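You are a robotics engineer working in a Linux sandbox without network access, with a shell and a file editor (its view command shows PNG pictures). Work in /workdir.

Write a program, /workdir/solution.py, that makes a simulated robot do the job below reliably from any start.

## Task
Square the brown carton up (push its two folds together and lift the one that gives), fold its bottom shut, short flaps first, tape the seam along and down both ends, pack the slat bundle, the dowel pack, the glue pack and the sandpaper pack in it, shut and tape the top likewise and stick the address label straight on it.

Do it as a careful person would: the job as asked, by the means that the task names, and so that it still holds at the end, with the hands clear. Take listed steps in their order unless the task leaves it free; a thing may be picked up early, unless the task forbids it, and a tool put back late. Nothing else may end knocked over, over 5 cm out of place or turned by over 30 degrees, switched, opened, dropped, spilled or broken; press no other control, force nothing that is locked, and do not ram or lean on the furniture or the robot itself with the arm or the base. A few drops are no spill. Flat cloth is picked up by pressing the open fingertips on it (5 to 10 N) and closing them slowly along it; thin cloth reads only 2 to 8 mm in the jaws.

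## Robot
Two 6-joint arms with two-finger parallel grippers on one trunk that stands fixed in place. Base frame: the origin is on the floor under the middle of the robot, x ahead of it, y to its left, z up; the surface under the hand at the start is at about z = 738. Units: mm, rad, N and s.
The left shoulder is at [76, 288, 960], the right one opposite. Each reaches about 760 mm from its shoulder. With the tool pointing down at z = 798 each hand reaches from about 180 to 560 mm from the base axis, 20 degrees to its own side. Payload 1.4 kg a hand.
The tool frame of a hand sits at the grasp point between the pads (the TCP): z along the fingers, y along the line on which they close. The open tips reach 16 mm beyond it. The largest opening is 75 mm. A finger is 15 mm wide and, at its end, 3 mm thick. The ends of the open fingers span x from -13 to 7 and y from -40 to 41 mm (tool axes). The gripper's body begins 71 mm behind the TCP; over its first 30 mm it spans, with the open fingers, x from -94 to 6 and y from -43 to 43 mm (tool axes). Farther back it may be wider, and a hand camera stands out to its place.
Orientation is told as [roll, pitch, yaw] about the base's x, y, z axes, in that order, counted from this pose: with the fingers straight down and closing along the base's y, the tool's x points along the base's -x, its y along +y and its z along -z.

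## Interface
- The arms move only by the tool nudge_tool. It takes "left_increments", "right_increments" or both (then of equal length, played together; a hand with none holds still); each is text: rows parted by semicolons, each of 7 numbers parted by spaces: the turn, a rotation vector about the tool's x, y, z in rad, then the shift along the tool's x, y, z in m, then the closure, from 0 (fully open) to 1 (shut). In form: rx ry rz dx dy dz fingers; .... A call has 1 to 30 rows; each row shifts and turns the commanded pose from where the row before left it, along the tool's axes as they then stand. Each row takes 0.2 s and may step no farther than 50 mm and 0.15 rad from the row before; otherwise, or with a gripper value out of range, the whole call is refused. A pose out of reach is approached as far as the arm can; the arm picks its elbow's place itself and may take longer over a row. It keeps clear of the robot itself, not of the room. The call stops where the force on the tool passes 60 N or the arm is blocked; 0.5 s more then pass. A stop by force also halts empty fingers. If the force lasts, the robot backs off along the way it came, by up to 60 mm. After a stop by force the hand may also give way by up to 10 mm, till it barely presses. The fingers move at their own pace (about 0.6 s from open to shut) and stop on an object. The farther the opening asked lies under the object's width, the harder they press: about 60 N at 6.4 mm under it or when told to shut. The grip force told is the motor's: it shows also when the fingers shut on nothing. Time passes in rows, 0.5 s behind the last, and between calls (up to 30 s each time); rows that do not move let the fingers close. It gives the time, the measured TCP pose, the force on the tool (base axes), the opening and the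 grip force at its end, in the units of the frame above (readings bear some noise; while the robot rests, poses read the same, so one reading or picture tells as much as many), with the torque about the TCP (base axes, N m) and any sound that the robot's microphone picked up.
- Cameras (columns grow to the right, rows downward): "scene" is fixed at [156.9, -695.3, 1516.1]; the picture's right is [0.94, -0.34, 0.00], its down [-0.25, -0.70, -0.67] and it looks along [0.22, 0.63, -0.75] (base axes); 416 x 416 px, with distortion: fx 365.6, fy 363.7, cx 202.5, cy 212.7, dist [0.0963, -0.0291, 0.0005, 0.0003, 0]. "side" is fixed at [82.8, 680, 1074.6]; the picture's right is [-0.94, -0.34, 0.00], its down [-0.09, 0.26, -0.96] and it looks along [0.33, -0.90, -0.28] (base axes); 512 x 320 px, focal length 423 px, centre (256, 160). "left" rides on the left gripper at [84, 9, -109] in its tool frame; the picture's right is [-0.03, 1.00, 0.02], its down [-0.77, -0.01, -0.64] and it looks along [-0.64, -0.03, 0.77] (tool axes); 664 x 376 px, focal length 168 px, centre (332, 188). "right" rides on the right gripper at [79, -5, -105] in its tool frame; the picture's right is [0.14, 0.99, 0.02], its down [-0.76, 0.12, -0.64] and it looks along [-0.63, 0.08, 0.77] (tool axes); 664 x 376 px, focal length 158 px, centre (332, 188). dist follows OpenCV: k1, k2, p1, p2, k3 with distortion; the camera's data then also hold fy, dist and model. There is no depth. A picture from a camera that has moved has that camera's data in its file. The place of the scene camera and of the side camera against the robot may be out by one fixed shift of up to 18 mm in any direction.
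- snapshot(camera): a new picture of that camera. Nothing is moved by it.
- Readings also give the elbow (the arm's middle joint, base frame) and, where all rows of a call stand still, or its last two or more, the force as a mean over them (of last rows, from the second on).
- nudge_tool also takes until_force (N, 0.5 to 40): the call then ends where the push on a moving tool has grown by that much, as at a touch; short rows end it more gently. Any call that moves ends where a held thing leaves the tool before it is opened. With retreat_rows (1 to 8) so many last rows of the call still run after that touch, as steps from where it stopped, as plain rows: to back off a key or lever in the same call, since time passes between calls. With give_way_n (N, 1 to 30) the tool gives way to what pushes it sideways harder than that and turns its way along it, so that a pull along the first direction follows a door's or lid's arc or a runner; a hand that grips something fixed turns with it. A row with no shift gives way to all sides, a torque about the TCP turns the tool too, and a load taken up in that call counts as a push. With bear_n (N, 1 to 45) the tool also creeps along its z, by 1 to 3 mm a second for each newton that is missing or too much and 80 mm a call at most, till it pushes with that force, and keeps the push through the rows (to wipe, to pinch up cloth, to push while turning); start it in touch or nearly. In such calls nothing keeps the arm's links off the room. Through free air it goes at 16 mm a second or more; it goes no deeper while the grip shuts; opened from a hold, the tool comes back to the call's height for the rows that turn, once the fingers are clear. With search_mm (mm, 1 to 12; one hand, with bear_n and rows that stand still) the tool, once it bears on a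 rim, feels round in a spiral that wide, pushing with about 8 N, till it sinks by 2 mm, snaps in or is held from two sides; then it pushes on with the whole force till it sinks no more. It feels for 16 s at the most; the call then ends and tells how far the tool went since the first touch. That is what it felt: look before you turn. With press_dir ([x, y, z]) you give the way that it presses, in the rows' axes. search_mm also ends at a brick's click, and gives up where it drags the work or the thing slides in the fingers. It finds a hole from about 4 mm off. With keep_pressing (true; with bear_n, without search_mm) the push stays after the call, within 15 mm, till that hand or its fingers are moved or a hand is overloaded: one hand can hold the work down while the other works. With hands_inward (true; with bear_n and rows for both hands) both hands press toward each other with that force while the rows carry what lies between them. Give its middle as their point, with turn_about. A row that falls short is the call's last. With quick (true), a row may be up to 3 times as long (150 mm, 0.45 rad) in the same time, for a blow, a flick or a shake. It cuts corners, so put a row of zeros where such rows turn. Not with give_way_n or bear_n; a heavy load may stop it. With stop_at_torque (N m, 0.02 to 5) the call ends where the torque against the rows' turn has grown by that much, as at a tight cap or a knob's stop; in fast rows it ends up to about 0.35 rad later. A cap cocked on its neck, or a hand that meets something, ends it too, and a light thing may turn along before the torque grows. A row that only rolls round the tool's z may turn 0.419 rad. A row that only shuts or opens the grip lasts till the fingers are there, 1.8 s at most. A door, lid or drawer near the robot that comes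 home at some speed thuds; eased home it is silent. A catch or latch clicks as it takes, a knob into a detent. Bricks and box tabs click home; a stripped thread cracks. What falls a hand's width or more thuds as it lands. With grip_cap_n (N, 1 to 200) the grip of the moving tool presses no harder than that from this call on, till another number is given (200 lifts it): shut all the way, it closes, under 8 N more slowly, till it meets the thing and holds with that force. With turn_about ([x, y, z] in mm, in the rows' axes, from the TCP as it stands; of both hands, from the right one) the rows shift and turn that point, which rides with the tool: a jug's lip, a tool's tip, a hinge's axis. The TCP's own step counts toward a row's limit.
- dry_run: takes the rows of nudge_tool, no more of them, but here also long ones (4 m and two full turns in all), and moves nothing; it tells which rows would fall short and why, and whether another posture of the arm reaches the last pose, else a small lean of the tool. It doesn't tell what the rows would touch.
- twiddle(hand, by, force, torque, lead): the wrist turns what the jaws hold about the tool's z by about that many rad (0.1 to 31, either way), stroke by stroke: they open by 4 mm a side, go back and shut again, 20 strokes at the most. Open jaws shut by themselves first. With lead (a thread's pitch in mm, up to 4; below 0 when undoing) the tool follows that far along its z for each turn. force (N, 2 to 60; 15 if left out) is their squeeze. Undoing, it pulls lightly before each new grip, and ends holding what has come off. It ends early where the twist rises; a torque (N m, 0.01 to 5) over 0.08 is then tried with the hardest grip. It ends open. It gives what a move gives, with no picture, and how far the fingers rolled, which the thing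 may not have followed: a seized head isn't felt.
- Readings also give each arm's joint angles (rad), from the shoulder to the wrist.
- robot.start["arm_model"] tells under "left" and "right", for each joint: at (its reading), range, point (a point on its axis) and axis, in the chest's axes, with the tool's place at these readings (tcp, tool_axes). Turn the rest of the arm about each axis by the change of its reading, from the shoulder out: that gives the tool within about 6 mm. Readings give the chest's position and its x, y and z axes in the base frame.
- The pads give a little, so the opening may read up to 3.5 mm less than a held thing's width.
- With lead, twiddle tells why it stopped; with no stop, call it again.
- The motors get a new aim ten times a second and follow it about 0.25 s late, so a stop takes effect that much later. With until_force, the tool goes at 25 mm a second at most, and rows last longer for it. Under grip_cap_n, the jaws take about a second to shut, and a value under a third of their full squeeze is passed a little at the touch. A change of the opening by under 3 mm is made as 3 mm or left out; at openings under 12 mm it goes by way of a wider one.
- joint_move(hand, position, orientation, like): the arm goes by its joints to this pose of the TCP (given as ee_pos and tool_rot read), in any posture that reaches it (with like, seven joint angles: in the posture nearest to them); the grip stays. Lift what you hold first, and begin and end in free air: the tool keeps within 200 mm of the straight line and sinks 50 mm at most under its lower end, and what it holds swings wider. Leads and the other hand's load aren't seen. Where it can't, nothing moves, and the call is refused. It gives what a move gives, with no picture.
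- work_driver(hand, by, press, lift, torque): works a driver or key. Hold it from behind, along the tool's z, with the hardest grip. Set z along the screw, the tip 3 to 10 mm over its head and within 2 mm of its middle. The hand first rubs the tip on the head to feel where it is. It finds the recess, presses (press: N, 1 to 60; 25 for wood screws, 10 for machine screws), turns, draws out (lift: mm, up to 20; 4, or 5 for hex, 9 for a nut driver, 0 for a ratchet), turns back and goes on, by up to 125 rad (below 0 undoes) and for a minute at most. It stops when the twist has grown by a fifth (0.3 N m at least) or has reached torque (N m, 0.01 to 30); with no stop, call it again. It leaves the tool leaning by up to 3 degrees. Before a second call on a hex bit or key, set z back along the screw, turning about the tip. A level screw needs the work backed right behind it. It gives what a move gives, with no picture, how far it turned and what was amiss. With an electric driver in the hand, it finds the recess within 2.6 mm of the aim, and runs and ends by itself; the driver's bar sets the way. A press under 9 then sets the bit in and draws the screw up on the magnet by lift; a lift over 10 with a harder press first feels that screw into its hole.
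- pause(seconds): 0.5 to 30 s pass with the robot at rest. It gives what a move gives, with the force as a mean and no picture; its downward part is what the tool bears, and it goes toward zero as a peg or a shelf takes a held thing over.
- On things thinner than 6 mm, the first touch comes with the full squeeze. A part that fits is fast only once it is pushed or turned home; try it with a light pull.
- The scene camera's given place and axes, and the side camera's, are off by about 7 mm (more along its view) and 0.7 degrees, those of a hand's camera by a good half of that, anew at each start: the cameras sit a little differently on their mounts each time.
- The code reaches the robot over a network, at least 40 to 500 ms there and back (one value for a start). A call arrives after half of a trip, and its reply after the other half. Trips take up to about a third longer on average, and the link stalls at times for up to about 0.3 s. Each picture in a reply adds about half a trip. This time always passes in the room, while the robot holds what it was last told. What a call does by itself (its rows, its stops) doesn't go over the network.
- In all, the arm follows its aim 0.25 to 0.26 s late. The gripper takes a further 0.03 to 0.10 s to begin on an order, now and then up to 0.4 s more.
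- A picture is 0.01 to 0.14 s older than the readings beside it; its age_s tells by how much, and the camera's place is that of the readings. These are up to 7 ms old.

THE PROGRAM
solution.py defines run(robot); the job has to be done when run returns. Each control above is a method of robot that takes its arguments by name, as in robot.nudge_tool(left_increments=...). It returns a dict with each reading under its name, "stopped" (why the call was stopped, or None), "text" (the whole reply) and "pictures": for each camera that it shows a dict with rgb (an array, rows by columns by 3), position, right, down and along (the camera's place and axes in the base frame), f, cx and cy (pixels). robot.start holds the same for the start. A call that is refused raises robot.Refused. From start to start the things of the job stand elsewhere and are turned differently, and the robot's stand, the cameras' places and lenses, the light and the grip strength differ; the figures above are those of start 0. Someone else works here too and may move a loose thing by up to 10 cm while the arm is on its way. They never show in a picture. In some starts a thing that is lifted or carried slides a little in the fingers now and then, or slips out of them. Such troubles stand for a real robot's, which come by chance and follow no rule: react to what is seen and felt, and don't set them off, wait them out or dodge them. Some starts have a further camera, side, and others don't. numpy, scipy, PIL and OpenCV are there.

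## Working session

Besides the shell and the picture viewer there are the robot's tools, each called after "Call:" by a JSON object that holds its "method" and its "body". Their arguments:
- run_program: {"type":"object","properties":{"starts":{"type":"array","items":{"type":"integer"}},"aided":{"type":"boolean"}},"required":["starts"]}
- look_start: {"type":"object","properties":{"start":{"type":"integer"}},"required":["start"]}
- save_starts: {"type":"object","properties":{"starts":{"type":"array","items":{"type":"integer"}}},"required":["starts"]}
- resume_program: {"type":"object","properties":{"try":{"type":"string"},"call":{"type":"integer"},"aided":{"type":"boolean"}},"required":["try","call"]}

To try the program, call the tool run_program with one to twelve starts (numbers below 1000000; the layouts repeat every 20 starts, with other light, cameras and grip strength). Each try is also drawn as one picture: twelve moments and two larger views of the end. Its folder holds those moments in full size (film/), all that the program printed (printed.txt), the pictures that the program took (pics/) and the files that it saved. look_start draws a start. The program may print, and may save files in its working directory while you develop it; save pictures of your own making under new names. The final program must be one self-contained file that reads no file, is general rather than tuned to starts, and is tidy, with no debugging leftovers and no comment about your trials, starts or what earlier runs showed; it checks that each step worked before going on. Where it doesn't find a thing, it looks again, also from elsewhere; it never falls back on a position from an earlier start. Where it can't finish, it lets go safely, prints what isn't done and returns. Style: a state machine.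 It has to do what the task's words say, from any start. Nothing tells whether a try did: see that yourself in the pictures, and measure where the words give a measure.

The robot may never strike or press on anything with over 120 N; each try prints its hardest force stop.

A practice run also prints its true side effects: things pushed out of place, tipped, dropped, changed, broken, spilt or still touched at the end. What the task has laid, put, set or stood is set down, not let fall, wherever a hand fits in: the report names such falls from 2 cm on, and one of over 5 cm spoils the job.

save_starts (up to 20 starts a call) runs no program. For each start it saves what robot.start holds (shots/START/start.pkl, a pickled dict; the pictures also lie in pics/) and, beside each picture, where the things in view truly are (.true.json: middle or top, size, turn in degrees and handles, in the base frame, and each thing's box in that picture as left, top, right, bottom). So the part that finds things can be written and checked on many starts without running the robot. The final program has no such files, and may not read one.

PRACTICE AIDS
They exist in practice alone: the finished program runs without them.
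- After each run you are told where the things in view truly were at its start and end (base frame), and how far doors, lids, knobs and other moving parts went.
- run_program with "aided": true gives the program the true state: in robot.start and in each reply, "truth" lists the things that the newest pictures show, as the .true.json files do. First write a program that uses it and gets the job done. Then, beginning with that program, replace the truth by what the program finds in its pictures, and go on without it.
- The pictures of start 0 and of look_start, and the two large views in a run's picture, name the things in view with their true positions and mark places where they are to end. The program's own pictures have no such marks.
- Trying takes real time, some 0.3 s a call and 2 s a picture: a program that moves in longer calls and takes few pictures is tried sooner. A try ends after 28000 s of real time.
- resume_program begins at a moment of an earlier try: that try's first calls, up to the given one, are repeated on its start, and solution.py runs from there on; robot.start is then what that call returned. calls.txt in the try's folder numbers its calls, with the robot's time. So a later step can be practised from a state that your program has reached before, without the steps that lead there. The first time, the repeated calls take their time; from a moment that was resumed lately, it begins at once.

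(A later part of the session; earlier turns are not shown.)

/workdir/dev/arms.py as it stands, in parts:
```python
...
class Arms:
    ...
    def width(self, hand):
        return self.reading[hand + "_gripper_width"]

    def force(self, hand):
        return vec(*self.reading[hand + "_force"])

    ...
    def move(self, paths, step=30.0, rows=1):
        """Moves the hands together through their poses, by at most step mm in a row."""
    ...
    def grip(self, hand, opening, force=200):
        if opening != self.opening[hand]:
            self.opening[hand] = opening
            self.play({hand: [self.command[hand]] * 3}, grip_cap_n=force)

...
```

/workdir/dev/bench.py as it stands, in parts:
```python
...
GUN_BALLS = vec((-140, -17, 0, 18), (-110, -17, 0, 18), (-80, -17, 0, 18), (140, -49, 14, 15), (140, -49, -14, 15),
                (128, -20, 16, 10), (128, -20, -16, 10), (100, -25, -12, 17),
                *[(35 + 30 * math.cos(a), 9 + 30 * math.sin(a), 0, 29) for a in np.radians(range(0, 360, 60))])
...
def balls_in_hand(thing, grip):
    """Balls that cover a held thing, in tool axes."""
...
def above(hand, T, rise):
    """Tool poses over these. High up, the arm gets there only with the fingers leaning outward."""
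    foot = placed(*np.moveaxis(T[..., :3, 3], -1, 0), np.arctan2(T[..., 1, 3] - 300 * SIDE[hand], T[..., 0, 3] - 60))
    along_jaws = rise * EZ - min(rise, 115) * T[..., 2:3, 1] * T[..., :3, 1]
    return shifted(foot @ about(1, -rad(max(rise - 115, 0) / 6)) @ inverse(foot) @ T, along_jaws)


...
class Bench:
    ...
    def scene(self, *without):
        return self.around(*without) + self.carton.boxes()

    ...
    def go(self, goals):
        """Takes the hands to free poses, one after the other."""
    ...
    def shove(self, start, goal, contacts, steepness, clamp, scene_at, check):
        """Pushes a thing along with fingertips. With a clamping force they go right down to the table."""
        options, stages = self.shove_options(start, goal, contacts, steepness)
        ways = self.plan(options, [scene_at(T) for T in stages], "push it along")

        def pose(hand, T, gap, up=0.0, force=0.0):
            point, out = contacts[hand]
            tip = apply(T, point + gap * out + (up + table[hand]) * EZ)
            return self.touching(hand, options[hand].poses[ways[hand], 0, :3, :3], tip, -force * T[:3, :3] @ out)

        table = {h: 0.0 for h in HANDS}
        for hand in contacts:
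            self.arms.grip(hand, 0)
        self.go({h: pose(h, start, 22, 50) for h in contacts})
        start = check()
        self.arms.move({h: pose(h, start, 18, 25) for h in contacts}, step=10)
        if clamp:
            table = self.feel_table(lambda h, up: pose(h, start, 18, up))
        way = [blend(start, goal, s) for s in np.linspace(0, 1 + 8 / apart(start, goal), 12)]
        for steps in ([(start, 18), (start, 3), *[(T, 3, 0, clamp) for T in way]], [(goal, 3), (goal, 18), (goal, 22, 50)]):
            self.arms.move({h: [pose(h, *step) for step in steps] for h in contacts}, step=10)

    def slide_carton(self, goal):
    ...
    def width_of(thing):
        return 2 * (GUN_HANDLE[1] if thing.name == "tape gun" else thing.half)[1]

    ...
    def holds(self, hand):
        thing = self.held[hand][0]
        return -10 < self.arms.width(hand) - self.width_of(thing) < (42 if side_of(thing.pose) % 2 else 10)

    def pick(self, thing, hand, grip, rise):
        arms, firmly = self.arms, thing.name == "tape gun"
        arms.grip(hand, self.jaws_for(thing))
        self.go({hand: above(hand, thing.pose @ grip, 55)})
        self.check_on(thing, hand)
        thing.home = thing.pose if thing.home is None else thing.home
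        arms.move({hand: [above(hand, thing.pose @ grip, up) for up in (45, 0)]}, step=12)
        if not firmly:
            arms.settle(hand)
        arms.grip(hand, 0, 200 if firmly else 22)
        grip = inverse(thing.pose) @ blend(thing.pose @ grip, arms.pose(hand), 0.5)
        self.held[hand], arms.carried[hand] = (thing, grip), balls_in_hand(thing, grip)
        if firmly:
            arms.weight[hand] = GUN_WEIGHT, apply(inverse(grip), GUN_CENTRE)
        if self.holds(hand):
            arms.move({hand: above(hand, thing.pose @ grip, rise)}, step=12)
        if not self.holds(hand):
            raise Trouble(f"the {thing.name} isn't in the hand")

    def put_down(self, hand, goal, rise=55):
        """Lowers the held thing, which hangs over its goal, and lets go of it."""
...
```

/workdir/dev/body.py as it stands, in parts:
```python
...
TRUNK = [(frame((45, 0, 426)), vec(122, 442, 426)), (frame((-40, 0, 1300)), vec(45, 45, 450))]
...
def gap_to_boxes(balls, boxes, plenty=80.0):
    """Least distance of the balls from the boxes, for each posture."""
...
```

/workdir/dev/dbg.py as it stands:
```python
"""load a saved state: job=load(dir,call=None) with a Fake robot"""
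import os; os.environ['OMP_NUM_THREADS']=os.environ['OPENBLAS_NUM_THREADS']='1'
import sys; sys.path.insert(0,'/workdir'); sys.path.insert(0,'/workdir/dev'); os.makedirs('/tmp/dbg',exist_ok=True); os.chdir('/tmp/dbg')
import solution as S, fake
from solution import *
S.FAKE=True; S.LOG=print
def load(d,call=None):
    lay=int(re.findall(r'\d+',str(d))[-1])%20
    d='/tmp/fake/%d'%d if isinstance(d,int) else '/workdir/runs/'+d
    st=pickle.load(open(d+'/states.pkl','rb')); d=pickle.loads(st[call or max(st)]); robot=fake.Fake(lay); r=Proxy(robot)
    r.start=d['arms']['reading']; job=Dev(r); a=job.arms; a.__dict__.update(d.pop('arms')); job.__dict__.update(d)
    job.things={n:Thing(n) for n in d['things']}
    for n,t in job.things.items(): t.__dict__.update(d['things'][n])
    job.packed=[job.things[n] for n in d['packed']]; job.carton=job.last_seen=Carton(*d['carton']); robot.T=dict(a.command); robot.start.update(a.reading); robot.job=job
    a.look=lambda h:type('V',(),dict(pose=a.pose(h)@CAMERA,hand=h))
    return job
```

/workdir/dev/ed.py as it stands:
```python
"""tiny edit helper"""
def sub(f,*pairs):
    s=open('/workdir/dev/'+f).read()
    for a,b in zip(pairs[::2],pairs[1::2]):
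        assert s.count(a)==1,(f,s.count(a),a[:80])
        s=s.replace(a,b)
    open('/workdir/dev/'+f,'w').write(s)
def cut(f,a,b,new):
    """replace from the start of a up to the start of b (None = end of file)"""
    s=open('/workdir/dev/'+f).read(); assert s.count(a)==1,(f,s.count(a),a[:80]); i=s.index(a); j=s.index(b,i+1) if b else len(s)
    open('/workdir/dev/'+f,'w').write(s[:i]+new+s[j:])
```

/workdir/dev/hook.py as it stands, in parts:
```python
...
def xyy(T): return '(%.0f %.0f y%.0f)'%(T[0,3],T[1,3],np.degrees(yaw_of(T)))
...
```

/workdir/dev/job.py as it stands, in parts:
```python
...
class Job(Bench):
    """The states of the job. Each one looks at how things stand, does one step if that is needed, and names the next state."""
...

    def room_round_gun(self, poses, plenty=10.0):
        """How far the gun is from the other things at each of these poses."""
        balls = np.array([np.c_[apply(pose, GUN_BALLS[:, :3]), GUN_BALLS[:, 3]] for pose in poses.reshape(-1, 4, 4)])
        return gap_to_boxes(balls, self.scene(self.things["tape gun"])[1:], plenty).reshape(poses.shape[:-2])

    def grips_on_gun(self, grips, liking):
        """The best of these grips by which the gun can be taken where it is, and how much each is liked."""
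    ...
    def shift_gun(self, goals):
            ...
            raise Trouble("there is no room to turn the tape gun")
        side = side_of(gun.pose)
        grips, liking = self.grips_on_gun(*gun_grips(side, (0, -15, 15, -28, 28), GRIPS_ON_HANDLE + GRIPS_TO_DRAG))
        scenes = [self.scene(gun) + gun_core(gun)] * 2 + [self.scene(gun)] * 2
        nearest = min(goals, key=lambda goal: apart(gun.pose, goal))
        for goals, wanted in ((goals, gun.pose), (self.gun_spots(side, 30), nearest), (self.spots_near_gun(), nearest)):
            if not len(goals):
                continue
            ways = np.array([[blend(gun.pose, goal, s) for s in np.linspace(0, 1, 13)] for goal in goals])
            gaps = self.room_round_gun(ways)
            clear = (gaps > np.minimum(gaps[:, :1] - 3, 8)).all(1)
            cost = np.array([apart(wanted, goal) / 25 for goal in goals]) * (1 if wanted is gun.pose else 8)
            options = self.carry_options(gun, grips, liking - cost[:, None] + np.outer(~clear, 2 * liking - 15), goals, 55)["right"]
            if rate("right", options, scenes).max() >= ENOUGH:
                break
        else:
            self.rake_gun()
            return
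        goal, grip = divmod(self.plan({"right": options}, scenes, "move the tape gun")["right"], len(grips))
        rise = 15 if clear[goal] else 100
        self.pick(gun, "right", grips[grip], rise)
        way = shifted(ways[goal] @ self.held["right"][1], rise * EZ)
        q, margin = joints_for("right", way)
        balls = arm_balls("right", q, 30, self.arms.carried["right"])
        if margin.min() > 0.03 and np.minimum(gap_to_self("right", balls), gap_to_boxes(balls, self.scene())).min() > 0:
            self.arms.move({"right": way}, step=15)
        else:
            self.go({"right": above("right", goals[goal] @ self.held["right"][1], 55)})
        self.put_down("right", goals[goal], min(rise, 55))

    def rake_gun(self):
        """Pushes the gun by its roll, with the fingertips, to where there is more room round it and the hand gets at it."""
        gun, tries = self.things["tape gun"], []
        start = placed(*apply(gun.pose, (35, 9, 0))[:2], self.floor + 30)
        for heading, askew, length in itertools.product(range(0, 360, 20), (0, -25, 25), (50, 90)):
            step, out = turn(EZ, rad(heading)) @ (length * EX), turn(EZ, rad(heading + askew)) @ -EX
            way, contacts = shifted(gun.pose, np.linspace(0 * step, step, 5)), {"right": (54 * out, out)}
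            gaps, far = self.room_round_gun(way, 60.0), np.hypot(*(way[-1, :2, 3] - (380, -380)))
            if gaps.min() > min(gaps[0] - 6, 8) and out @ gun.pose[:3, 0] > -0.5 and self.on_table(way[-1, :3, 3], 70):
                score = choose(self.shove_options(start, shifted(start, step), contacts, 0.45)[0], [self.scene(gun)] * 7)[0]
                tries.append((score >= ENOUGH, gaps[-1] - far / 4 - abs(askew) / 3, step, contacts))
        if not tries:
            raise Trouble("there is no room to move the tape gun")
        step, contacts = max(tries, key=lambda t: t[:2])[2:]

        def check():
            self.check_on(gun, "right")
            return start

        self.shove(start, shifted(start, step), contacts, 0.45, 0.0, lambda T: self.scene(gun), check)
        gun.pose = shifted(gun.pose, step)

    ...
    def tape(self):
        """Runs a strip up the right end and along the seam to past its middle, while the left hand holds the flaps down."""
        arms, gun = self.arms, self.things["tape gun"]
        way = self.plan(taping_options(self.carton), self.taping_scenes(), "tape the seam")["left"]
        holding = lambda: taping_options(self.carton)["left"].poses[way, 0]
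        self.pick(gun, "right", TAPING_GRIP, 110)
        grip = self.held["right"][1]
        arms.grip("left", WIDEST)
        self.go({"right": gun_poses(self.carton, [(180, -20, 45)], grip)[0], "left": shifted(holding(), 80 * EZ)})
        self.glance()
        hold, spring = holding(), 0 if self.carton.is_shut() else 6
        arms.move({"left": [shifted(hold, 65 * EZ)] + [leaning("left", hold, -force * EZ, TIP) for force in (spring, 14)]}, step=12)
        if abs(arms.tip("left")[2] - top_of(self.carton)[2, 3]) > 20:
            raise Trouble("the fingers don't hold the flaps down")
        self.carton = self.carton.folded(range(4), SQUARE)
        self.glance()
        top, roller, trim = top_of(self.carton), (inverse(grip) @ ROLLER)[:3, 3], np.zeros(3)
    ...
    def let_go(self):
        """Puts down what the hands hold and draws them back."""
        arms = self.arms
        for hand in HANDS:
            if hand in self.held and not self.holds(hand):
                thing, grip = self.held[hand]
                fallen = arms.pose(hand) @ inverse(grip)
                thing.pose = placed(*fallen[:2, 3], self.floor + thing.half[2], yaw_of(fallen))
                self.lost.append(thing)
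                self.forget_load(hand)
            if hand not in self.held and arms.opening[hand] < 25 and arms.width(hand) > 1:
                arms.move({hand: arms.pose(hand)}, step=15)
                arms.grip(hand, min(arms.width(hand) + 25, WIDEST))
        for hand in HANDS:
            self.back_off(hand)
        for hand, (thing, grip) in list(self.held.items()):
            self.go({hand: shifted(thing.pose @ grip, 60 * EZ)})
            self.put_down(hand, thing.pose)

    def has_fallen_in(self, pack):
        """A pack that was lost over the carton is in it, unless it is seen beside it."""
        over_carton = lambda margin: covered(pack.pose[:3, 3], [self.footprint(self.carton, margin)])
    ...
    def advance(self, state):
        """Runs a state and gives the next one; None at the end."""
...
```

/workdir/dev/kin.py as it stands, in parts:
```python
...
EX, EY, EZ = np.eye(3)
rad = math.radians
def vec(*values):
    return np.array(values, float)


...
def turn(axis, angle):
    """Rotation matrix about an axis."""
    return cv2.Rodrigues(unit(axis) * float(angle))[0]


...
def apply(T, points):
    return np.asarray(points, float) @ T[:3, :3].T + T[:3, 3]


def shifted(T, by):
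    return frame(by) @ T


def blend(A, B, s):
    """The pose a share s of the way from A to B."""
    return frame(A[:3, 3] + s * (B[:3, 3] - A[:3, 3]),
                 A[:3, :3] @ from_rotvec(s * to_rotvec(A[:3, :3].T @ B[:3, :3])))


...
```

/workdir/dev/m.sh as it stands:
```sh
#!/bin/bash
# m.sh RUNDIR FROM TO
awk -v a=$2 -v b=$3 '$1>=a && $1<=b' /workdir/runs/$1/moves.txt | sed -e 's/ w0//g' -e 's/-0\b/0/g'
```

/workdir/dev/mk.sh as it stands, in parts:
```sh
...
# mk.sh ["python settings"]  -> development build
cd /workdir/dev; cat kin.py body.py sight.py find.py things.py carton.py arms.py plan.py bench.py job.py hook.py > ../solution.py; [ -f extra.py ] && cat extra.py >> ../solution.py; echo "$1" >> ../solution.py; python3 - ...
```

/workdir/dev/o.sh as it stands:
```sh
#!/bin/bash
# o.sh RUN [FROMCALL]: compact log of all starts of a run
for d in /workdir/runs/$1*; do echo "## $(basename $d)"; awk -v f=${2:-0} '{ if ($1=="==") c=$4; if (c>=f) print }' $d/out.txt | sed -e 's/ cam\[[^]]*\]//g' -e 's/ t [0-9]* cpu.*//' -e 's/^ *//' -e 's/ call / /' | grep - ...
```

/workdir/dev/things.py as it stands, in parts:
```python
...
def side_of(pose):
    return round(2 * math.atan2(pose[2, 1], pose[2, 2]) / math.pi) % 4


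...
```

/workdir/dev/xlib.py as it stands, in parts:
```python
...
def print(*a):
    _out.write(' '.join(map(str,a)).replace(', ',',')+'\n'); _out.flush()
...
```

View /workdir/pics/z.png

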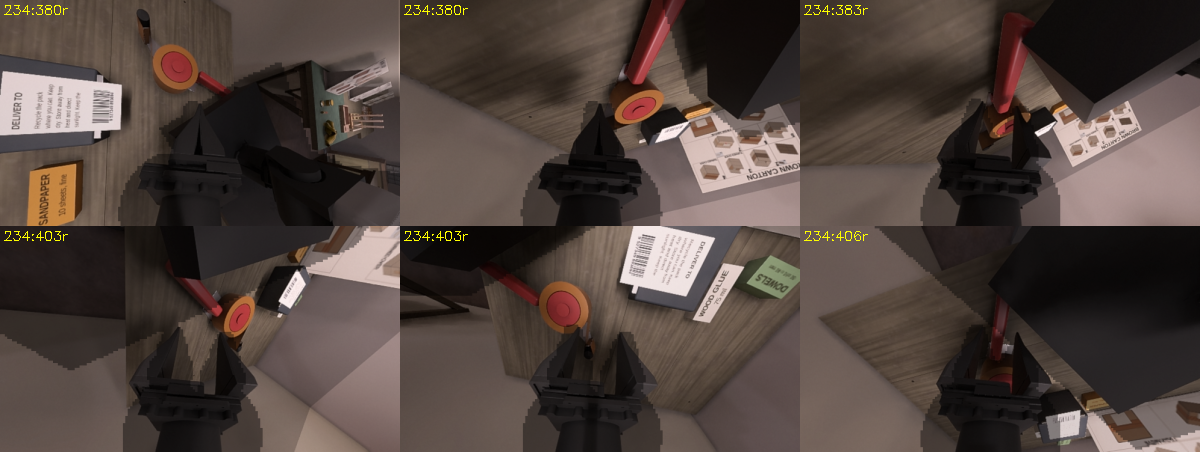

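```bash
cd /workdir/dev; python3 - <<'E'
import glob,re
for d in sorted(glob.glob('/workdir/runs/0[6-9]*_start*')):
    if int(d.split('start')[1])%20!=14: continue
    try: L=open(d+'/out.txt').read().split('\n')
    except: print(d[-12:],'clean',open(d+'/printed.txt').read()[:100]); continue
    M={int(l.split()[0]):l.strip() for l in open(d+'/moves.txt') if l.strip()}
    print('#',d[-12:],L[-2])
    idx=[i for i,l in enumerate(L) if 'plan move the tape' in l or 'plan turn the tape' in l]
    for i in idx[:1]:
        c=int(L[i].split()[0]); print(L[i-1].strip()); print(L[i].strip())
        for k in range(c+3,c+7):
            if k in M: print('   ',M[k])
    if len(idx)>1 and 'return_gun' in ''.join(L[idx[-1]-3:idx[-1]]):
        i=idx[-1]; c=int(L[i].split()[0]); print(L[i].strip()); print('   ',' / '.join(M[k] for k in range(c+6,c+11) if k in M)); print([l.strip() for l in L[i:i+6] if 'see tape  2' in l])
import pickle,numpy as np
F=pickle.load(open('/workdir/dev/found.pkl','rb'))
for n in range(20):
    p=F[n][1]['tape gun'][0]; e=p@(-153,-17,0,1); print(n,np.round(p[:2,3]),round(np.degrees(np.arctan2(p[1,0],p[0,0]))),'end',np.round(e[:2]),end=' | ')
E
cat plan.py
```

```text
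# /064_start54 STOP recover
# /070_start54 STOP recover
393 see tape  2 True (36 -529 y-54) d3 err [0 1 -1] fit 0.93/0.92
393 plan move the tape gun 54 r az126 tilt15 cam[-6 8 3]
    397 r [31 -533 94] e[-1 2 -5] F[-0 -1 0] w48
    399 r [103 -561 105] e[1 0 -2] F[-0 0 0] w48
# /071_start94 DONE
362 see tape  2 True (35 -529 y-54) d3 err [-1 1 -1] fit 0.84/0.84
362 plan move the tape gun 54 r az126 tilt15 cam[-6 8 3]
    366 r [35 -532 97] e[3 3 -1] F[-1 0 -1] w48
    368 r [105 -559 109] e[3 2 2] F[0 1 1] w48
932 plan move the tape gun 29 r az148 tilt15 cam[-8 5 3]
    938 r [-76 -545 28] e[1 1 -1] F[1 0 -5] w22 / 939 r [-47 -478 30] e[-1 0 1] F[0 -0 -4] w22 / 940 r [-47 -480 18] e[-0 -2 7] F[-2 2 0] w22 / 941 r [-47 -479 18] e[-0 -1 7] F[-2 1 5] w22 / 942 r [-48 -478 18] e[-1 -1 7] F[-1 0 1] w36
['947 see tape  2 True (25 -532 y-47) d3 err [-0 1 -0] fit 0.71/0.84']
082_start134 clean tape: the tape gun has moved
tape: the tape gun has moved

# 083_start154 DONE
# 087_start154 DONE
419 see tape  2 True (34 -530 y-54) d27 err [-2 0 -1] fit 0.78/0.87
419 plan move the tape gun 48 r az126 tilt15 cam[-6 8 3]
    423 r [28 -536 97] e[-2 0 -1] F[0 -1 1] w48
    425 r [101 -561 109] e[1 0 2] F[1 -1 -0] w48
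# 089_start154 DONE
# 091_start194 DONE
392 see tape  2 True (34 -531 y-54) d1 err [-2 -1 -1] fit 0.84/0.85
392 plan move the tape gun 9 r az126 tilt15 cam[-6 8 3]
    396 r [29 -533 94] e[-1 4 -5] F[0 0 -0] w48
    398 r [168 -578 127] e[1 3 -1] F[0 -0 1] w48
094_start214 clean survey: the leaflet isn't found
pack: the move ended early: stopped in row 16 (right hand): the held
# 095_start214 DONE
415 see tape  2 True (35 -532 y-53) d1 err [-1 -2 -0] fit 0.89/0.88
415 plan move the tape gun 10 r az127 tilt15 cam[-6 8 3]
    419 r [-35 -478 18] e[-3 -3 8] F[-2 2 7] w48
    420 r [-35 -477 17] e[-3 -2 7] F[-0 1 10] w22
    421 r [-35 -474 26] e[-2 1 -3] F[0 -0 -5] w22
# 098_start214 STOP check_tape
571 see tape  2 True (396 -362 y88) d26 err [-2 1 0] fit 0.87/0.88
571 plan move the tape gun 101 r az0 tilt0 cam[0 10 0]
    575 r [411 -455 11] e[1 1 1] F[0 1 0] w48
    576 r [411 -455 9] e[0 1 -1] F[0 -1 1] w22
    577 r [410 -453 106] e[-1 2 -4] F[-0 1 -5] w22
# 099_start234 DONE
380 see tape  2 True (33 -531 y-53) d3 err [-3 -1 -0] fit 0.84/0.91
380 plan move the tape gun 73 r az7 tilt31 cam[-5 8 -2]
    384 r [-15 -490 17] e[-3 -2 4] F[-2 -1 8] w47
    385 r [-12 -489 18] e[-0 -1 5] F[-2 -1 8] w34
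0 [ 302. -566.] -38 end [ 171. -485.] | 1 [ 521. -360.] -23 end [ 374. -316.] | 2 [ 244. -444.] 3 end [  92. -469.] | 3 [ 421. -314.] -31 end [ 281. -251.] | 4 [ 323. -521.] 47 end [ 231. -645.] | 5 [ 477. -412.] 58 end [ 409. -550.] | 6 [ 412. -318.] 8 end [ 262. -355.] | 7 [ 401. -592.] -8 end [ 247. -587.] | 8 [ 356. -492.] -2 end [ 203. -505.] | 9 [ 313. -513.] 58 end [ 245. -651.] | 10 [ 392. -423.] 23 end [ 258. -498.] | 11 [ 424. -557.] 68 end [ 381. -705.] | 12 [ 563. -426.] 5 end [ 412. -455.] | 13 [ 387. -416.] 33 end [ 269. -514.] | 14 [  35. -531.] -54 end [ -68. -416.] | 15 [ 295. -519.] 33 end [ 176. -616.] | 16 [ 419. -336.] -16 end [ 267. -310.] | 17 [ 265. -548.] -18 end [ 115. -517.] | 18 [ 328. -493.] 7 end [ 178. -530.] | 19 [ 575. -297.] 37 end [ 463. -402.] | 

# ---------------------------------------------------------------- choosing how to hold the hands
TURNS = np.array([turn(EZ, heading) @ turn(EY, -rad(tilt)) @ DOWN @ turn(EZ, rad(roll)) for tilt in range(0, 100, 10)
                  for heading in np.linspace(0, 2 * math.pi, max(1, int(30 * math.sin(rad(tilt)))), endpoint=False)
                  for roll in range(0, 360, 15)])
AMPLE, ENOUGH = 25.0, 8.0               # ratings: hundredths of a rad from the joints' limits, or mm of room


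class Options(NamedTuple):
    """Ways for one hand to go through the stages of a move."""
    poses: np.ndarray                   # (ways, stages, 4, 4)
    opening: float = 0.0                # or one for each stage
    carried: np.ndarray = NO_BALLS
    touching: int = 2                   # so many of a finger's balls, from its tip on, may touch table and carton
    liking: np.ndarray = 0.0


def tips_at(points, turns, tip=TIP):
    """Tool poses that put the fingertips at each of the points, with each of the turns."""
    return frame(np.asarray(points, float) - (turns @ tip[..., None]).swapaxes(-1, -2), turns[..., None, :, :])


def rate(hand, options, scenes):
    """How much room each way leaves; scenes holds the boxes that stand about at each stage. Ways close by the robot come last."""
    q, margin = joints_for(hand, options.poses)
    score, own_gap = np.minimum(100 * margin.min(1), AMPLE), np.full(len(q), 100.0)
    tips = [len(options.carried) + first + k for first in (0, len(FINGER_BALLS)) for k in range(options.touching)]
    for stage, (boxes, opening) in enumerate(zip(scenes, np.broadcast_to(options.opening, len(scenes)))):
        alive = np.flatnonzero(score > 0)
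        if len(alive):
            balls = arm_balls(hand, q[alive, stage], opening, options.carried)
            gap = np.minimum(gap_to_boxes(np.delete(balls, tips, 1), boxes, 10.0),
                             gap_to_boxes(balls, [box for box in boxes if isinstance(box, Solid)], 10.0))
            own_gap[alive] = np.minimum(own_gap[alive], gap_to_self(hand, balls))
            score[alive] = np.min([score[alive], own_gap[alive] / 2 + 6, 2 * gap + ENOUGH], 0)
    score += (score >= ENOUGH) * (3 * np.minimum(margin.min(1), 0.6) + options.liking - np.min(options.liking))
    return np.where(own_gap > 17, score, np.minimum(score, ENOUGH + (score - ENOUGH) / 40))


def sweep(hand, options, ways):
    """The arm's balls in these ways: (stages, ways, balls, 4)."""
    return np.array([arm_balls(hand, q, np.max(options.opening), options.carried)
                     for q in joints_for(hand, options.poses[ways])[0].swapaxes(0, 1)])


def choose(options, scenes):
    """The best way for each of one or two hands that work at once, and the rating of that choice."""
    scores = {h: rate(h, o, scenes) for h, o in options.items()}
    best = min(s.max() for s in scores.values()), {h: s.argmax() for h, s in scores.items()}
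    if len(options) == 1 or best[0] < ENOUGH:
        return best
    rng, found = np.random.default_rng(0), []
    ways = {h: np.argsort(-s - 12 * rng.random(len(s)) * (s >= ENOUGH))[:min(150, (s >= ENOUGH).sum())] for h, s in scores.items()}
    balls = {h: sweep(h, options[h], ways[h]) for h in HANDS}
    for attempt in range(4):
        now = {h: rng.integers(len(ways[h])) if attempt else scores[h][ways[h]].argmax() for h in HANDS}
        for h in (HANDS * 2)[attempt % 2:][:3]:
            other = OTHER[h]
            gap = np.min([gap_between(a, b[now[other], None]) for a, b in zip(balls[h], balls[other])], 0) - 10
            own, others = scores[h][ways[h]], scores[other][ways[other][now[other]]]
            least = np.minimum(gap, np.minimum(own, others))
            merit = np.minimum(least, AMPLE) + 0.05 * np.minimum(gap, 50) + 0.2 * (own + others)
            now[h] = merit.argmax()
        found.append((merit.max(), least[now[h]], {h: ways[h][now[h]] for h in HANDS}))
    return max(found, key=lambda f: f[0])[1:]


def viewpoints(target, distances, count=4000):
    """Tool poses from which the hand's camera sees a target past the fingers."""
    rng = np.random.default_rng(0)
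    spread = lambda low, high: np.radians(rng.uniform(low, high, count))
    return (frame(target) @ about(2, spread(0, 360)) @ about(1, spread(115, 160)) @ placed(0, 0, -rng.uniform(*distances, count))
            @ about(2, spread(0, 360)) @ about(0, spread(-24, -14)) @ about(1, spread(-28, 28)) @ inverse(CAMERA))
```

```bash
cd /workdir/dev; cat mk.sh; for f in job bench; do cp $f.py ${f}_099.bak; done; python3 - <<'E'
from ed import *
sub('bench.py','''        thing = self.held[hand][0]
        return -10 < self.arms.width(hand) - self.width_of(thing) < (42 if side_of(thing.pose) % 2 else 10)
''','''        thing, grip = self.held[hand]
        return -10 < self.arms.width(hand) - self.width_of(thing) < (42 if side_of(thing.pose) % 2 else 10 + 18 * abs(grip[2, 1]))

    def room_round(self, thing, poses, plenty=10.0, boxes=None):
        """How far a thing is from the other things, or from the boxes given, at each of these poses."""
        shape = balls_in_hand(thing, np.eye(4))
        balls = np.array([np.c_[apply(pose, shape[:, :3]), shape[:, 3]] for pose in poses.reshape(-1, 4, 4)])
        return gap_to_boxes(balls, boxes or self.scene(thing)[1:], plenty).reshape(poses.shape[:-2])

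    def in_the_open(self, thing, pose):
        """The pose nearest to this one at which no part of the thing is under the plate that bears the arms."""
        if self.room_round(thing, pose, 20.0, TRUNK) >= 20:
            return pose
        poses = shifted(pose, vec(*[turn(EZ, rad(heading)) @ (length * EX) for length in range(0, 121, 15) for heading in range(0, 360, 30)]))
        return poses[np.argmax(self.room_round(thing, poses, 20.0, TRUNK) + self.room_round(thing, poses, 5.0))]
''',
'''            arms.move({hand: above(hand, thing.pose @ grip, rise)}, step=12)
''','''            way = [thing.pose, self.in_the_open(thing, thing.pose)]
            arms.move({hand: [above(hand, T @ grip, 15) for T in way] * (way[1] is not way[0]) + [above(hand, way[1] @ grip, rise)]}, step=12)
            thing.pose = way[1]
''',
'''        for steps in ([(start, 18), (start, 3), *[(T, 3, 0, clamp) for T in way]], [(goal, 3), (goal, 18), (goal, 22, 50)]):
            self.arms.move({h: [pose(h, *step) for step in steps] for h in contacts}, step=10)
''','''        parts = [way] if clamp else [way[:4], way[4:8], way[8:], way[-1:]]
        lead_in, relief = [(start, 18), (start, 3)], dict.fromkeys(contacts, 0.0)
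        for part in parts:
            self.arms.move({h: [pose(h, *step) for step in lead_in] + [pose(h, T, 3, relief[h], clamp) for T in part] for h in contacts}, step=10)
            lead_in, relief = [], {h: np.clip(relief[h] + 2 * (self.arms.force(h)[2] - 1.5), 0, 18) for h in contacts}
        self.arms.move({h: [pose(h, goal, *step) for step in ((3, 0), (18, 0), (22, 50))] for h in contacts}, step=10)
''',
'''        """Pushes a thing along with fingertips. With a clamping force they go right down to the table."""''',
'''        """Pushes a thing along with fingertips. With a clamping force they go right down to the table;
        else they rise when they bear down on the thing, which would lock it to the table."""''')
sub('job.py','''    def room_round_gun(self, poses, plenty=10.0):
        """How far the gun is from the other things at each of these poses."""
        balls = np.array([np.c_[apply(pose, GUN_BALLS[:, :3]), GUN_BALLS[:, 3]] for pose in poses.reshape(-1, 4, 4)])
        return gap_to_boxes(balls, self.scene(self.things["tape gun"])[1:], plenty).reshape(poses.shape[:-2])

''','',
'''            ways = np.array([[blend(gun.pose, goal, s) for s in np.linspace(0, 1, 13)] for goal in goals])
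            gaps = self.room_round_gun(ways)
''','''            ends = [self.in_the_open(gun, pose) for pose in (gun.pose, *goals)]
            ways = np.array([[blend(ends[0], end, s) for s in np.linspace(0, 1, 13)] for end in ends[1:]])
            gaps = self.room_round(gun, ways)
''',
'self.room_round_gun(way, 60.0)','self.room_round(gun, way, 60.0)',
'''        way = shifted(ways[goal] @ self.held["right"][1], rise * EZ)
''','''        grip = self.held["right"][1]
        way = shifted(ways[goal] @ grip, rise * EZ)
''',
'''            self.go({"right": above("right", goals[goal] @ self.held["right"][1], 55)})
        self.put_down("right", goals[goal], min(rise, 55))
''','''            self.go({"right": above("right", ways[goal, -1] @ grip, 55)})
        self.arms.move({"right": [above("right", T @ grip, up) for T, up in ((ways[goal, -1], min(rise, 55)), (ways[goal, -1], 15))]}, step=15)
        self.put_down("right", goals[goal], 15)
''')
E
cat > extra.py <<'E'
_rg=Job.ready_gun
def ready_gun(s):
    r=_rg(s)
    if r==s.tape:
        if s.strips: return None
        return s.return_gun
    return r
Job.ready_gun=ready_gun
def take_label(s): return None
Job.take_label=take_label
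E
cat > g8.py <<'E'
from dbg import *
job=load('099_start234',375); gun=job.things['tape gun']; S.LOG=print; S.leaning=lambda h,T,*a,**k:T
print({n:xyy(t.pose) for n,t in job.things.items()}, xyy(job.in_the_open(gun,gun.pose)))
st=job.ready_gun
for i in range(8):
    st=job.advance(st); print(st and st.__name__,xyy(gun.pose))
    if not st: break
print(open('moves.txt').read()[:10])
E
./mk.sh "TROUBLES=3; RESUME=[('/workdir/runs/099_start234',375,'ready_gun'),('/workdir/runs/099_start218',1144,'turn_round'),('/workdir/runs/099_start235',883,'turn_round')]"; python3 g8.py
```

```text
#!/bin/bash
# mk.sh ["python settings"]  -> development build
cd /workdir/dev; cat kin.py body.py sight.py find.py things.py carton.py arms.py plan.py bench.py job.py hook.py > ../solution.py; [ -f extra.py ] && cat extra.py >> ../solution.py; echo "$1" >> ../solution.py; python3 -m py_compile ../solution.py
{'tape gun': '(35 -530 y-54)', 'label': '(252 -546 y-31)', 'leaflet': '(547 -359 y-31)', 'sandpaper pack': '(361 -441 y60)', 'dowel pack': '(459 -640 y-40)', 'slat bundle': '(581 222 y120)', 'glue pack': '(362 -637 y-119)'} (-17 -560 y-54)
   3 plan move the tape gun 10 r az126 tilt15 cam[-6 8 3]
ready_gun (320 -300 y56)
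return_gun (320 -300 y56)
   19 plan move the tape gun 58 r az146 tilt15 cam[-6 -8 0]
return_gun (23 -530 y-48)
take_label (23 -530 y-48)
None (23 -530 y-48)
1 r [106 -
```

Call:
{"method": "resume_program", "body": {"try": "099_start234", "call": 375, "aided": true}}

```text
start 234: the program ran to its end; ended at 940 s after 74 calls; force stops 0; side effects: none; picture: runs/100_start234/film.png
truly, at the start (base frame, mm): brown carton middle [249.0, -142.0, 735.0], turned -121.0 degrees; slat bundle middle [428.0, 175.0, 745.0], turned 142.0 degrees; brown carton inside top [211.0, -120.0, 822.0], turned -121.0 degrees; dowel pack middle [444.0, -17.0, 749.0], turned -74.0 degrees; glue pack middle [581.0, -81.0, 750.0], turned -62.0 degrees; sandpaper pack middle [413.0, -267.0, 745.0], turned -138.0 degrees; address label middle [254.0, -546.0, 809.0], turned -121.0 degrees; brown carton back top flap middle [244.0, -336.0, 745.0], turned to 0.0 degrees (shut 90.0, open 0.0); brown carton front top flap middle [330.0, -190.0, 735.0], turned to 0.0 degrees (shut 90.0, open 0.0); brown carton back wall middle [163.0, -289.0, 745.0], turned to 178.0 degrees (shut 90.0, open 0.0); brown carton left top flap middle [345.0, -158.0, 742.0], turned to 0.0 degrees (shut 90.0, open 0.0); label feeder middle [277.0, -559.0, 771.0], turned -121.0 degrees; carton leaflet middle [605.0, -393.0, 866.0], turned -121.0 degrees; brown carton left wall middle [267.0, -112.0, 742.0], turned to 2.0 degrees (shut 90.0, open 0.0); brown carton back bottom flap middle [82.0, -241.0, 745.0], turned to 0.0 degrees (shut 90.0, open 0.0); brown carton front bottom flap middle [168.0, -95.0, 735.0], turned to 0.0 degrees (shut 90.0, open 0.0)
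truly, at the end (base frame, mm): brown carton middle [297.0, -50.0, 870.0], turned -64.0 degrees; slat bundle middle [583.0, 215.0, 745.0], turned 120.0 degrees; brown carton inside top [374.0, -12.0, 915.0], turned -64.0 degrees; dowel pack middle [463.0, -638.0, 749.0], turned 140.0 degrees; glue pack middle [366.0, -636.0, 750.0], turned 61.0 degrees; sandpaper pack middle [363.0, -439.0, 745.0], turned -120.0 degrees; address label middle [254.0, -546.0, 809.0], turned -121.0 degrees; red tape gun middle [46.0, -532.0, 763.0], turned -49.0 degrees; brown carton left bottom flap middle [340.0, 56.0, 912.0], turned to 95.9 degrees (shut 90.0, open 0.0); brown carton back bottom flap middle [424.0, 7.0, 947.0], turned to 51.9 degrees (shut 90.0, open 0.0); brown carton front bottom flap middle [327.0, -35.0, 948.0], turned to 51.2 degrees (shut 90.0, open 0.0); brown carton left wall middle [322.0, 95.0, 870.0], turned to 88.0 degrees (shut 90.0, open 0.0); label feeder middle [277.0, -559.0, 771.0], turned -121.0 degrees; brown carton back wall middle [455.0, 22.0, 870.0], turned to 92.0 degrees (shut 90.0, open 0.0); brown carton right bottom flap middle [412.0, -84.0, 917.0], turned to 89.6 degrees (shut 90.0, open 0.0); brown carton left top flap middle [322.0, 95.0, 780.0], turned to 0.8 degrees (shut 90.0, open 0.0)
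truly, parts that move: brown carton back top flap turns from 90 (shut) to 0 (open) degrees: 0 at the start, 0 to 2.8 on the way, 1.2 at the end; brown carton front top flap turns from 90 (shut) to 0 (open) degrees: 0 at the start, -0.1 to 1.4 on the way, 1 at the end; brown carton back wall turns from 90 (shut) to 0 (open) degrees: 178 at the start, 45 to 178 on the way, 92 at the end; brown carton left top flap turns from 90 (shut) to 0 (open) degrees: 0 at the start, 0 to 0.9 on the way, 0.8 at the end; brown carton left wall turns from 90 (shut) to 0 (open) degrees: 2 at the start, 2 to 135 on the way, 88 at the end; brown carton back bottom flap turns from 90 (shut) to 0 (open) degrees: 0 at the start, -21.6 to 90 on the way, 51.9 at the end; brown carton front bottom flap turns from 90 (shut) to 0 (open) degrees: 0 at the start, -0.3 to 88.3 on the way, 51.2 at the end; brown carton left bottom flap turns from 90 (shut) to 0 (open) degrees: 0 at the start, 0 to 159.6 on the way, 95.9 at the end
```

Call:
{"method": "resume_program", "body": {"try": "099_start235", "call": 883, "aided": true}}

```text
start 235: the program ran to its end; ended at 1881 s after 54 calls; force stops 0; side effects: none; picture: runs/101_start235/film.png
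truly, at the start (base frame, mm): brown carton middle [359.0, -124.0, 743.0], turned -95.0 degrees; slat bundle middle [432.0, 63.0, 753.0], turned 157.0 degrees; brown carton inside top [314.0, -120.0, 829.0], turned -95.0 degrees; dowel pack middle [409.0, 261.0, 758.0], turned -146.0 degrees; glue pack middle [562.0, 162.0, 759.0], turned -159.0 degrees; sandpaper pack middle [557.0, -165.0, 754.0], turned 106.0 degrees; address label middle [516.0, -497.0, 816.0], turned -103.0 degrees; brown carton back wall middle [343.0, -293.0, 753.0], turned to 178.0 degrees (shut 90.0, open 0.0); brown carton back bottom flap middle [249.0, -285.0, 753.0], turned to 0.0 degrees (shut 90.0, open 0.0); brown carton right wall middle [340.0, -329.0, 746.0], turned to 2.0 degrees (shut 90.0, open 0.0); brown carton right bottom flap middle [250.0, -320.0, 746.0], turned to -0.0 degrees (shut 90.0, open 0.0); brown carton back top flap middle [436.0, -302.0, 753.0], turned to 0.0 degrees (shut 90.0, open 0.0); brown carton front bottom flap middle [265.0, -116.0, 743.0], turned to 0.0 degrees (shut 90.0, open 0.0); brown carton right top flap middle [429.0, -337.0, 746.0], turned to -0.0 degrees (shut 90.0, open 0.0); brown carton left wall middle [362.0, -89.0, 750.0], turned to 2.0 degrees (shut 90.0, open 0.0); brown carton left bottom flap middle [272.0, -81.0, 750.0], turned to 0.0 degrees (shut 90.0, open 0.0)
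truly, at the end (base frame, mm): brown carton middle [460.0, 33.0, 793.0], turned -67.0 degrees; slat bundle middle [412.0, 12.0, 760.0], turned -67.0 degrees; brown carton inside top [380.0, -1.0, 749.0], turned -67.0 degrees; dowel pack middle [353.0, -7.0, 788.0], turned -68.0 degrees; glue pack middle [404.0, 31.0, 790.0], turned -67.0 degrees; sandpaper pack middle [358.0, -34.0, 760.0], turned 111.0 degrees; address label middle [516.0, -497.0, 816.0], turned -103.0 degrees; brown carton left top flap middle [349.0, 71.0, 840.0], turned to 89.9 degrees (shut 90.0, open 0.0); red tape gun middle [300.0, -530.0, 770.0], turned 32.0 degrees; brown carton left wall middle [332.0, 111.0, 793.0], turned to 89.9 degrees (shut 90.0, open 0.0); brown carton back top flap middle [340.0, -18.0, 844.0], turned to 89.9 degrees (shut 90.0, open 0.0); brown carton front top flap middle [420.0, 16.0, 844.0], turned to 90.2 degrees (shut 90.0, open 0.0); brown carton left bottom flap middle [349.0, 71.0, 746.0], turned to 89.7 degrees (shut 90.0, open 0.0); brown carton back wall middle [300.0, -35.0, 793.0], turned to 90.1 degrees (shut 90.0, open 0.0); brown carton right top flap middle [411.0, -73.0, 840.0], turned to 89.9 degrees (shut 90.0, open 0.0); brown carton back bottom flap middle [340.0, -18.0, 743.0], turned to 90.0 degrees (shut 90.0, open 0.0)
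truly, parts that move: brown carton back wall turns from 90 (shut) to 0 (open) degrees: 178 at the start, 45.1 to 178 on the way, 90.1 at the end; brown carton back bottom flap turns from 90 (shut) to 0 (open) degrees: 0 at the start, -22 to 90.4 on the way, 90 at the end; brown carton right wall turns from 90 (shut) to 0 (open) degrees: 2 at the start, 2 to 134.9 on the way, 89.9 at the end; brown carton right bottom flap turns from 90 (shut) to 0 (open) degrees: -0 at the start, -1.6 to 153.2 on the way, 89.7 at the end; brown carton back top flap turns from 90 (shut) to 0 (open) degrees: 0 at the start, -17.4 to 90.3 on the way, 89.9 at the end; brown carton front bottom flap turns from 90 (shut) to 0 (open) degrees: 0 at the start, -1.5 to 90.5 on the way, 90 at the end; brown carton right top flap turns from 90 (shut) to 0 (open) degrees: -0 at the start, -0 to 112.1 on the way, 89.9 at the end; brown carton left wall turns from 90 (shut) to 0 (open) degrees: 2 at the start, 2 to 134.9 on the way, 89.9 at the end
```

```bash
cd /workdir/dev; ./o.sh ../runs/100_start234 | cut -c1-200; ./m.sh ../runs/100_start234 383 450 | grep -v "w7\|w5\|w4"; ./o.sh ../runs/101_start235 | cut -c1-200;  ./m.sh ../runs/101_start235 883 940 | grep "|"
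```

```text
## 100_start234
== ready_gun 375
380 plan move the tape gun 10 r az127 tilt15
== ready_gun 392
396 see tape  2 True (101 -636 y-81) d14 err [-2 -2 0] fit 0.87/0.91
396 plan move the tape gun 123 r az99 tilt15
== ready_gun 408
412 see tape  2 True (51 -626 y-109) d17 err [-3 -3 0] fit 0.74/0.91
412 plan move the tape gun 137 r az0 tilt0
== ready_gun 424
== return_gun 428
432 plan move the tape gun 76 r az-128 tilt15
== return_gun 445
449 see tape  2 True (45 -532 y-49) d14 err [-1 0 0] fit 0.75/0.91
== take_label 449
DONE
385 r [-31 -471 17] e[1 2 7] F[1 -1 13] w23
386 r [-82 -504 28] e[1 -1 -1] F[0 0 -4] w22
387 r [58 -553 28] e[-2 -1 0] F[0 1 -4] w22
388 r [58 -553 28] e[-2 -1 0] F[0 0 -4] w22
389 r [58 -556 17] e[-1 -4 6] F[0 1 2] w22
390 r [58 -556 16] e[-1 -4 6] F[0 2 3] w22
401 r [69 -551 15] e[0 -2 6] F[1 0 5] w22
402 r [69 -547 24] e[0 3 -3] F[0 0 -5] w22
403 r [40 -534 25] e[1 1 -3] F[-1 1 -4] w22
404 r [39 -535 26] e[0 0 -2] F[1 0 -5] w22
405 r [50 -532 15] e[-2 -4 6] F[-1 1 2] w22
406 r [51 -532 15] e[-1 -4 6] F[-1 -1 4] w22
417 r [58 -556 9] e[1 0 -1] F[0 0 1] w22
418 r [58 -556 105] e[1 1 -4] F[-1 0 -6] w22
419 r [295 -363 65] e[3 -1 0] F[0 0 -3] w22
420 r [296 -362 26] e[3 0 2] F[0 0 -3] w22
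421 r [294 -362 7] e[2 0 0] F[0 0 -4] w22
422 r [293 -363 6] e[0 -1 0] F[0 1 1] w22
438 r [277 -381 12] e[0 1 2] F[1 2 4] w22
439 r [277 -381 106] e[0 0 -4] F[0 -1 -4] w22
440 r [-75 -507 66] e[0 -4 0] F[1 0 -3] w22
441 r [-76 -507 27] e[-1 -4 2] F[0 0 -4] w22
442 r [-37 -486 16] e[-1 -6 8] F[-2 2 7] w22
443 r [-37 -486 15] e[-1 -5 8] F[2 2 11] w22
## 101_start235
== turn_round 883
883 plan push it along 29 l az-72 tilt20 r az72 tilt20
901 inspect C(375 -13 y19 p0 s0|90 90 90 90) q0.75
== turn_round 901
901 plan push it along 29 l az-72 tilt20 r az72 tilt20
918 inspect C(448 13 y78 p0 s0|90 90 90 90) q0.67
== turn_round 918
918 plan push it along 29 l az-72 tilt10 r az36 tilt20
933 inspect C(381 -2 y113 p0 s0|90 90 90 90) q0.73
== turn_round 933
== ready_gun 933
DONE
890 l [442 114 108] e[0 -1 3] F[0 0 1] | r [321 -123 108] e[1 0 3] F[1 0 0]
891 l [417 118 89] e[41 2 9] F[8 1 0] | r [341 -129 79] e[-45 -2 -1] F[-7 -2 4]
892 l [368 116 90] e[60 25 10] F[7 10 5] | r [381 -140 79] e[-72 -34 -6] F[-11 -10 7]
893 l [323 93 91] e[58 62 3] F[6 20 15] | r [443 -127 79] e[-52 -76 -17] F[-10 -15 4]
894 l [269 48 95] e[3 17 -3] F[1 4 2] | r [492 -72 93] e[-3 -20 -5] F[-3 -3 1]
895 l [259 57 126] e[-1 1 -4] F[0 0 0] | r [498 -76 124] e[-2 0 -6] F[-1 0 0]
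907 l [489 90 108] e[1 -1 3] F[0 0 1] | r [259 -108 106] e[0 1 1] F[0 0 0]
908 l [450 118 86] e[28 -3 6] F[4 -1 -1] | r [285 -132 79] e[-43 8 -1] F[-9 1 5]
909 l [341 127 77] e[1 3 -3] F[1 0 -1] | r [331 -164 81] e[-85 -21 -6] F[-10 -3 6]
910 l [272 76 80] e[1 1 0] F[1 -1 0] | r [450 -145 92] e[-39 -50 -4] F[-5 -8 3]
911 l [272 76 79] e[1 1 -1] F[0 -1 0] | r [479 -126 92] e[-10 -31 -6] F[-2 -2 -2]
912 l [267 99 127] e[-1 0 -3] F[0 1 -1] | r [491 -121 123] e[-1 -2 -7] F[0 0 -1]
923 l [423 163 109] e[1 0 4] F[0 0 0] | r [475 -137 109] e[1 0 4] F[-1 -1 0]
924 l [401 150 82] e[26 16 2] F[2 3 1] | r [481 -122 82] e[0 0 2] F[0 -1 0]
925 l [333 127 81] e[12 18 1] F[2 6 4] | r [484 -116 81] e[-1 -2 1] F[0 -1 0]
926 l [275 93 80] e[5 16 -4] F[2 3 3] | r [482 -101 81] e[-1 -1 1] F[-1 -1 0]
927 l [274 92 80] e[4 15 -7] F[1 2 0] | r [482 -101 81] e[-1 -1 1] F[0 -1 0]
928 l [268 100 127] e[0 1 -3] F[-2 0 -1] | r [490 -119 125] e[-2 0 -5] F[1 1 0]
```

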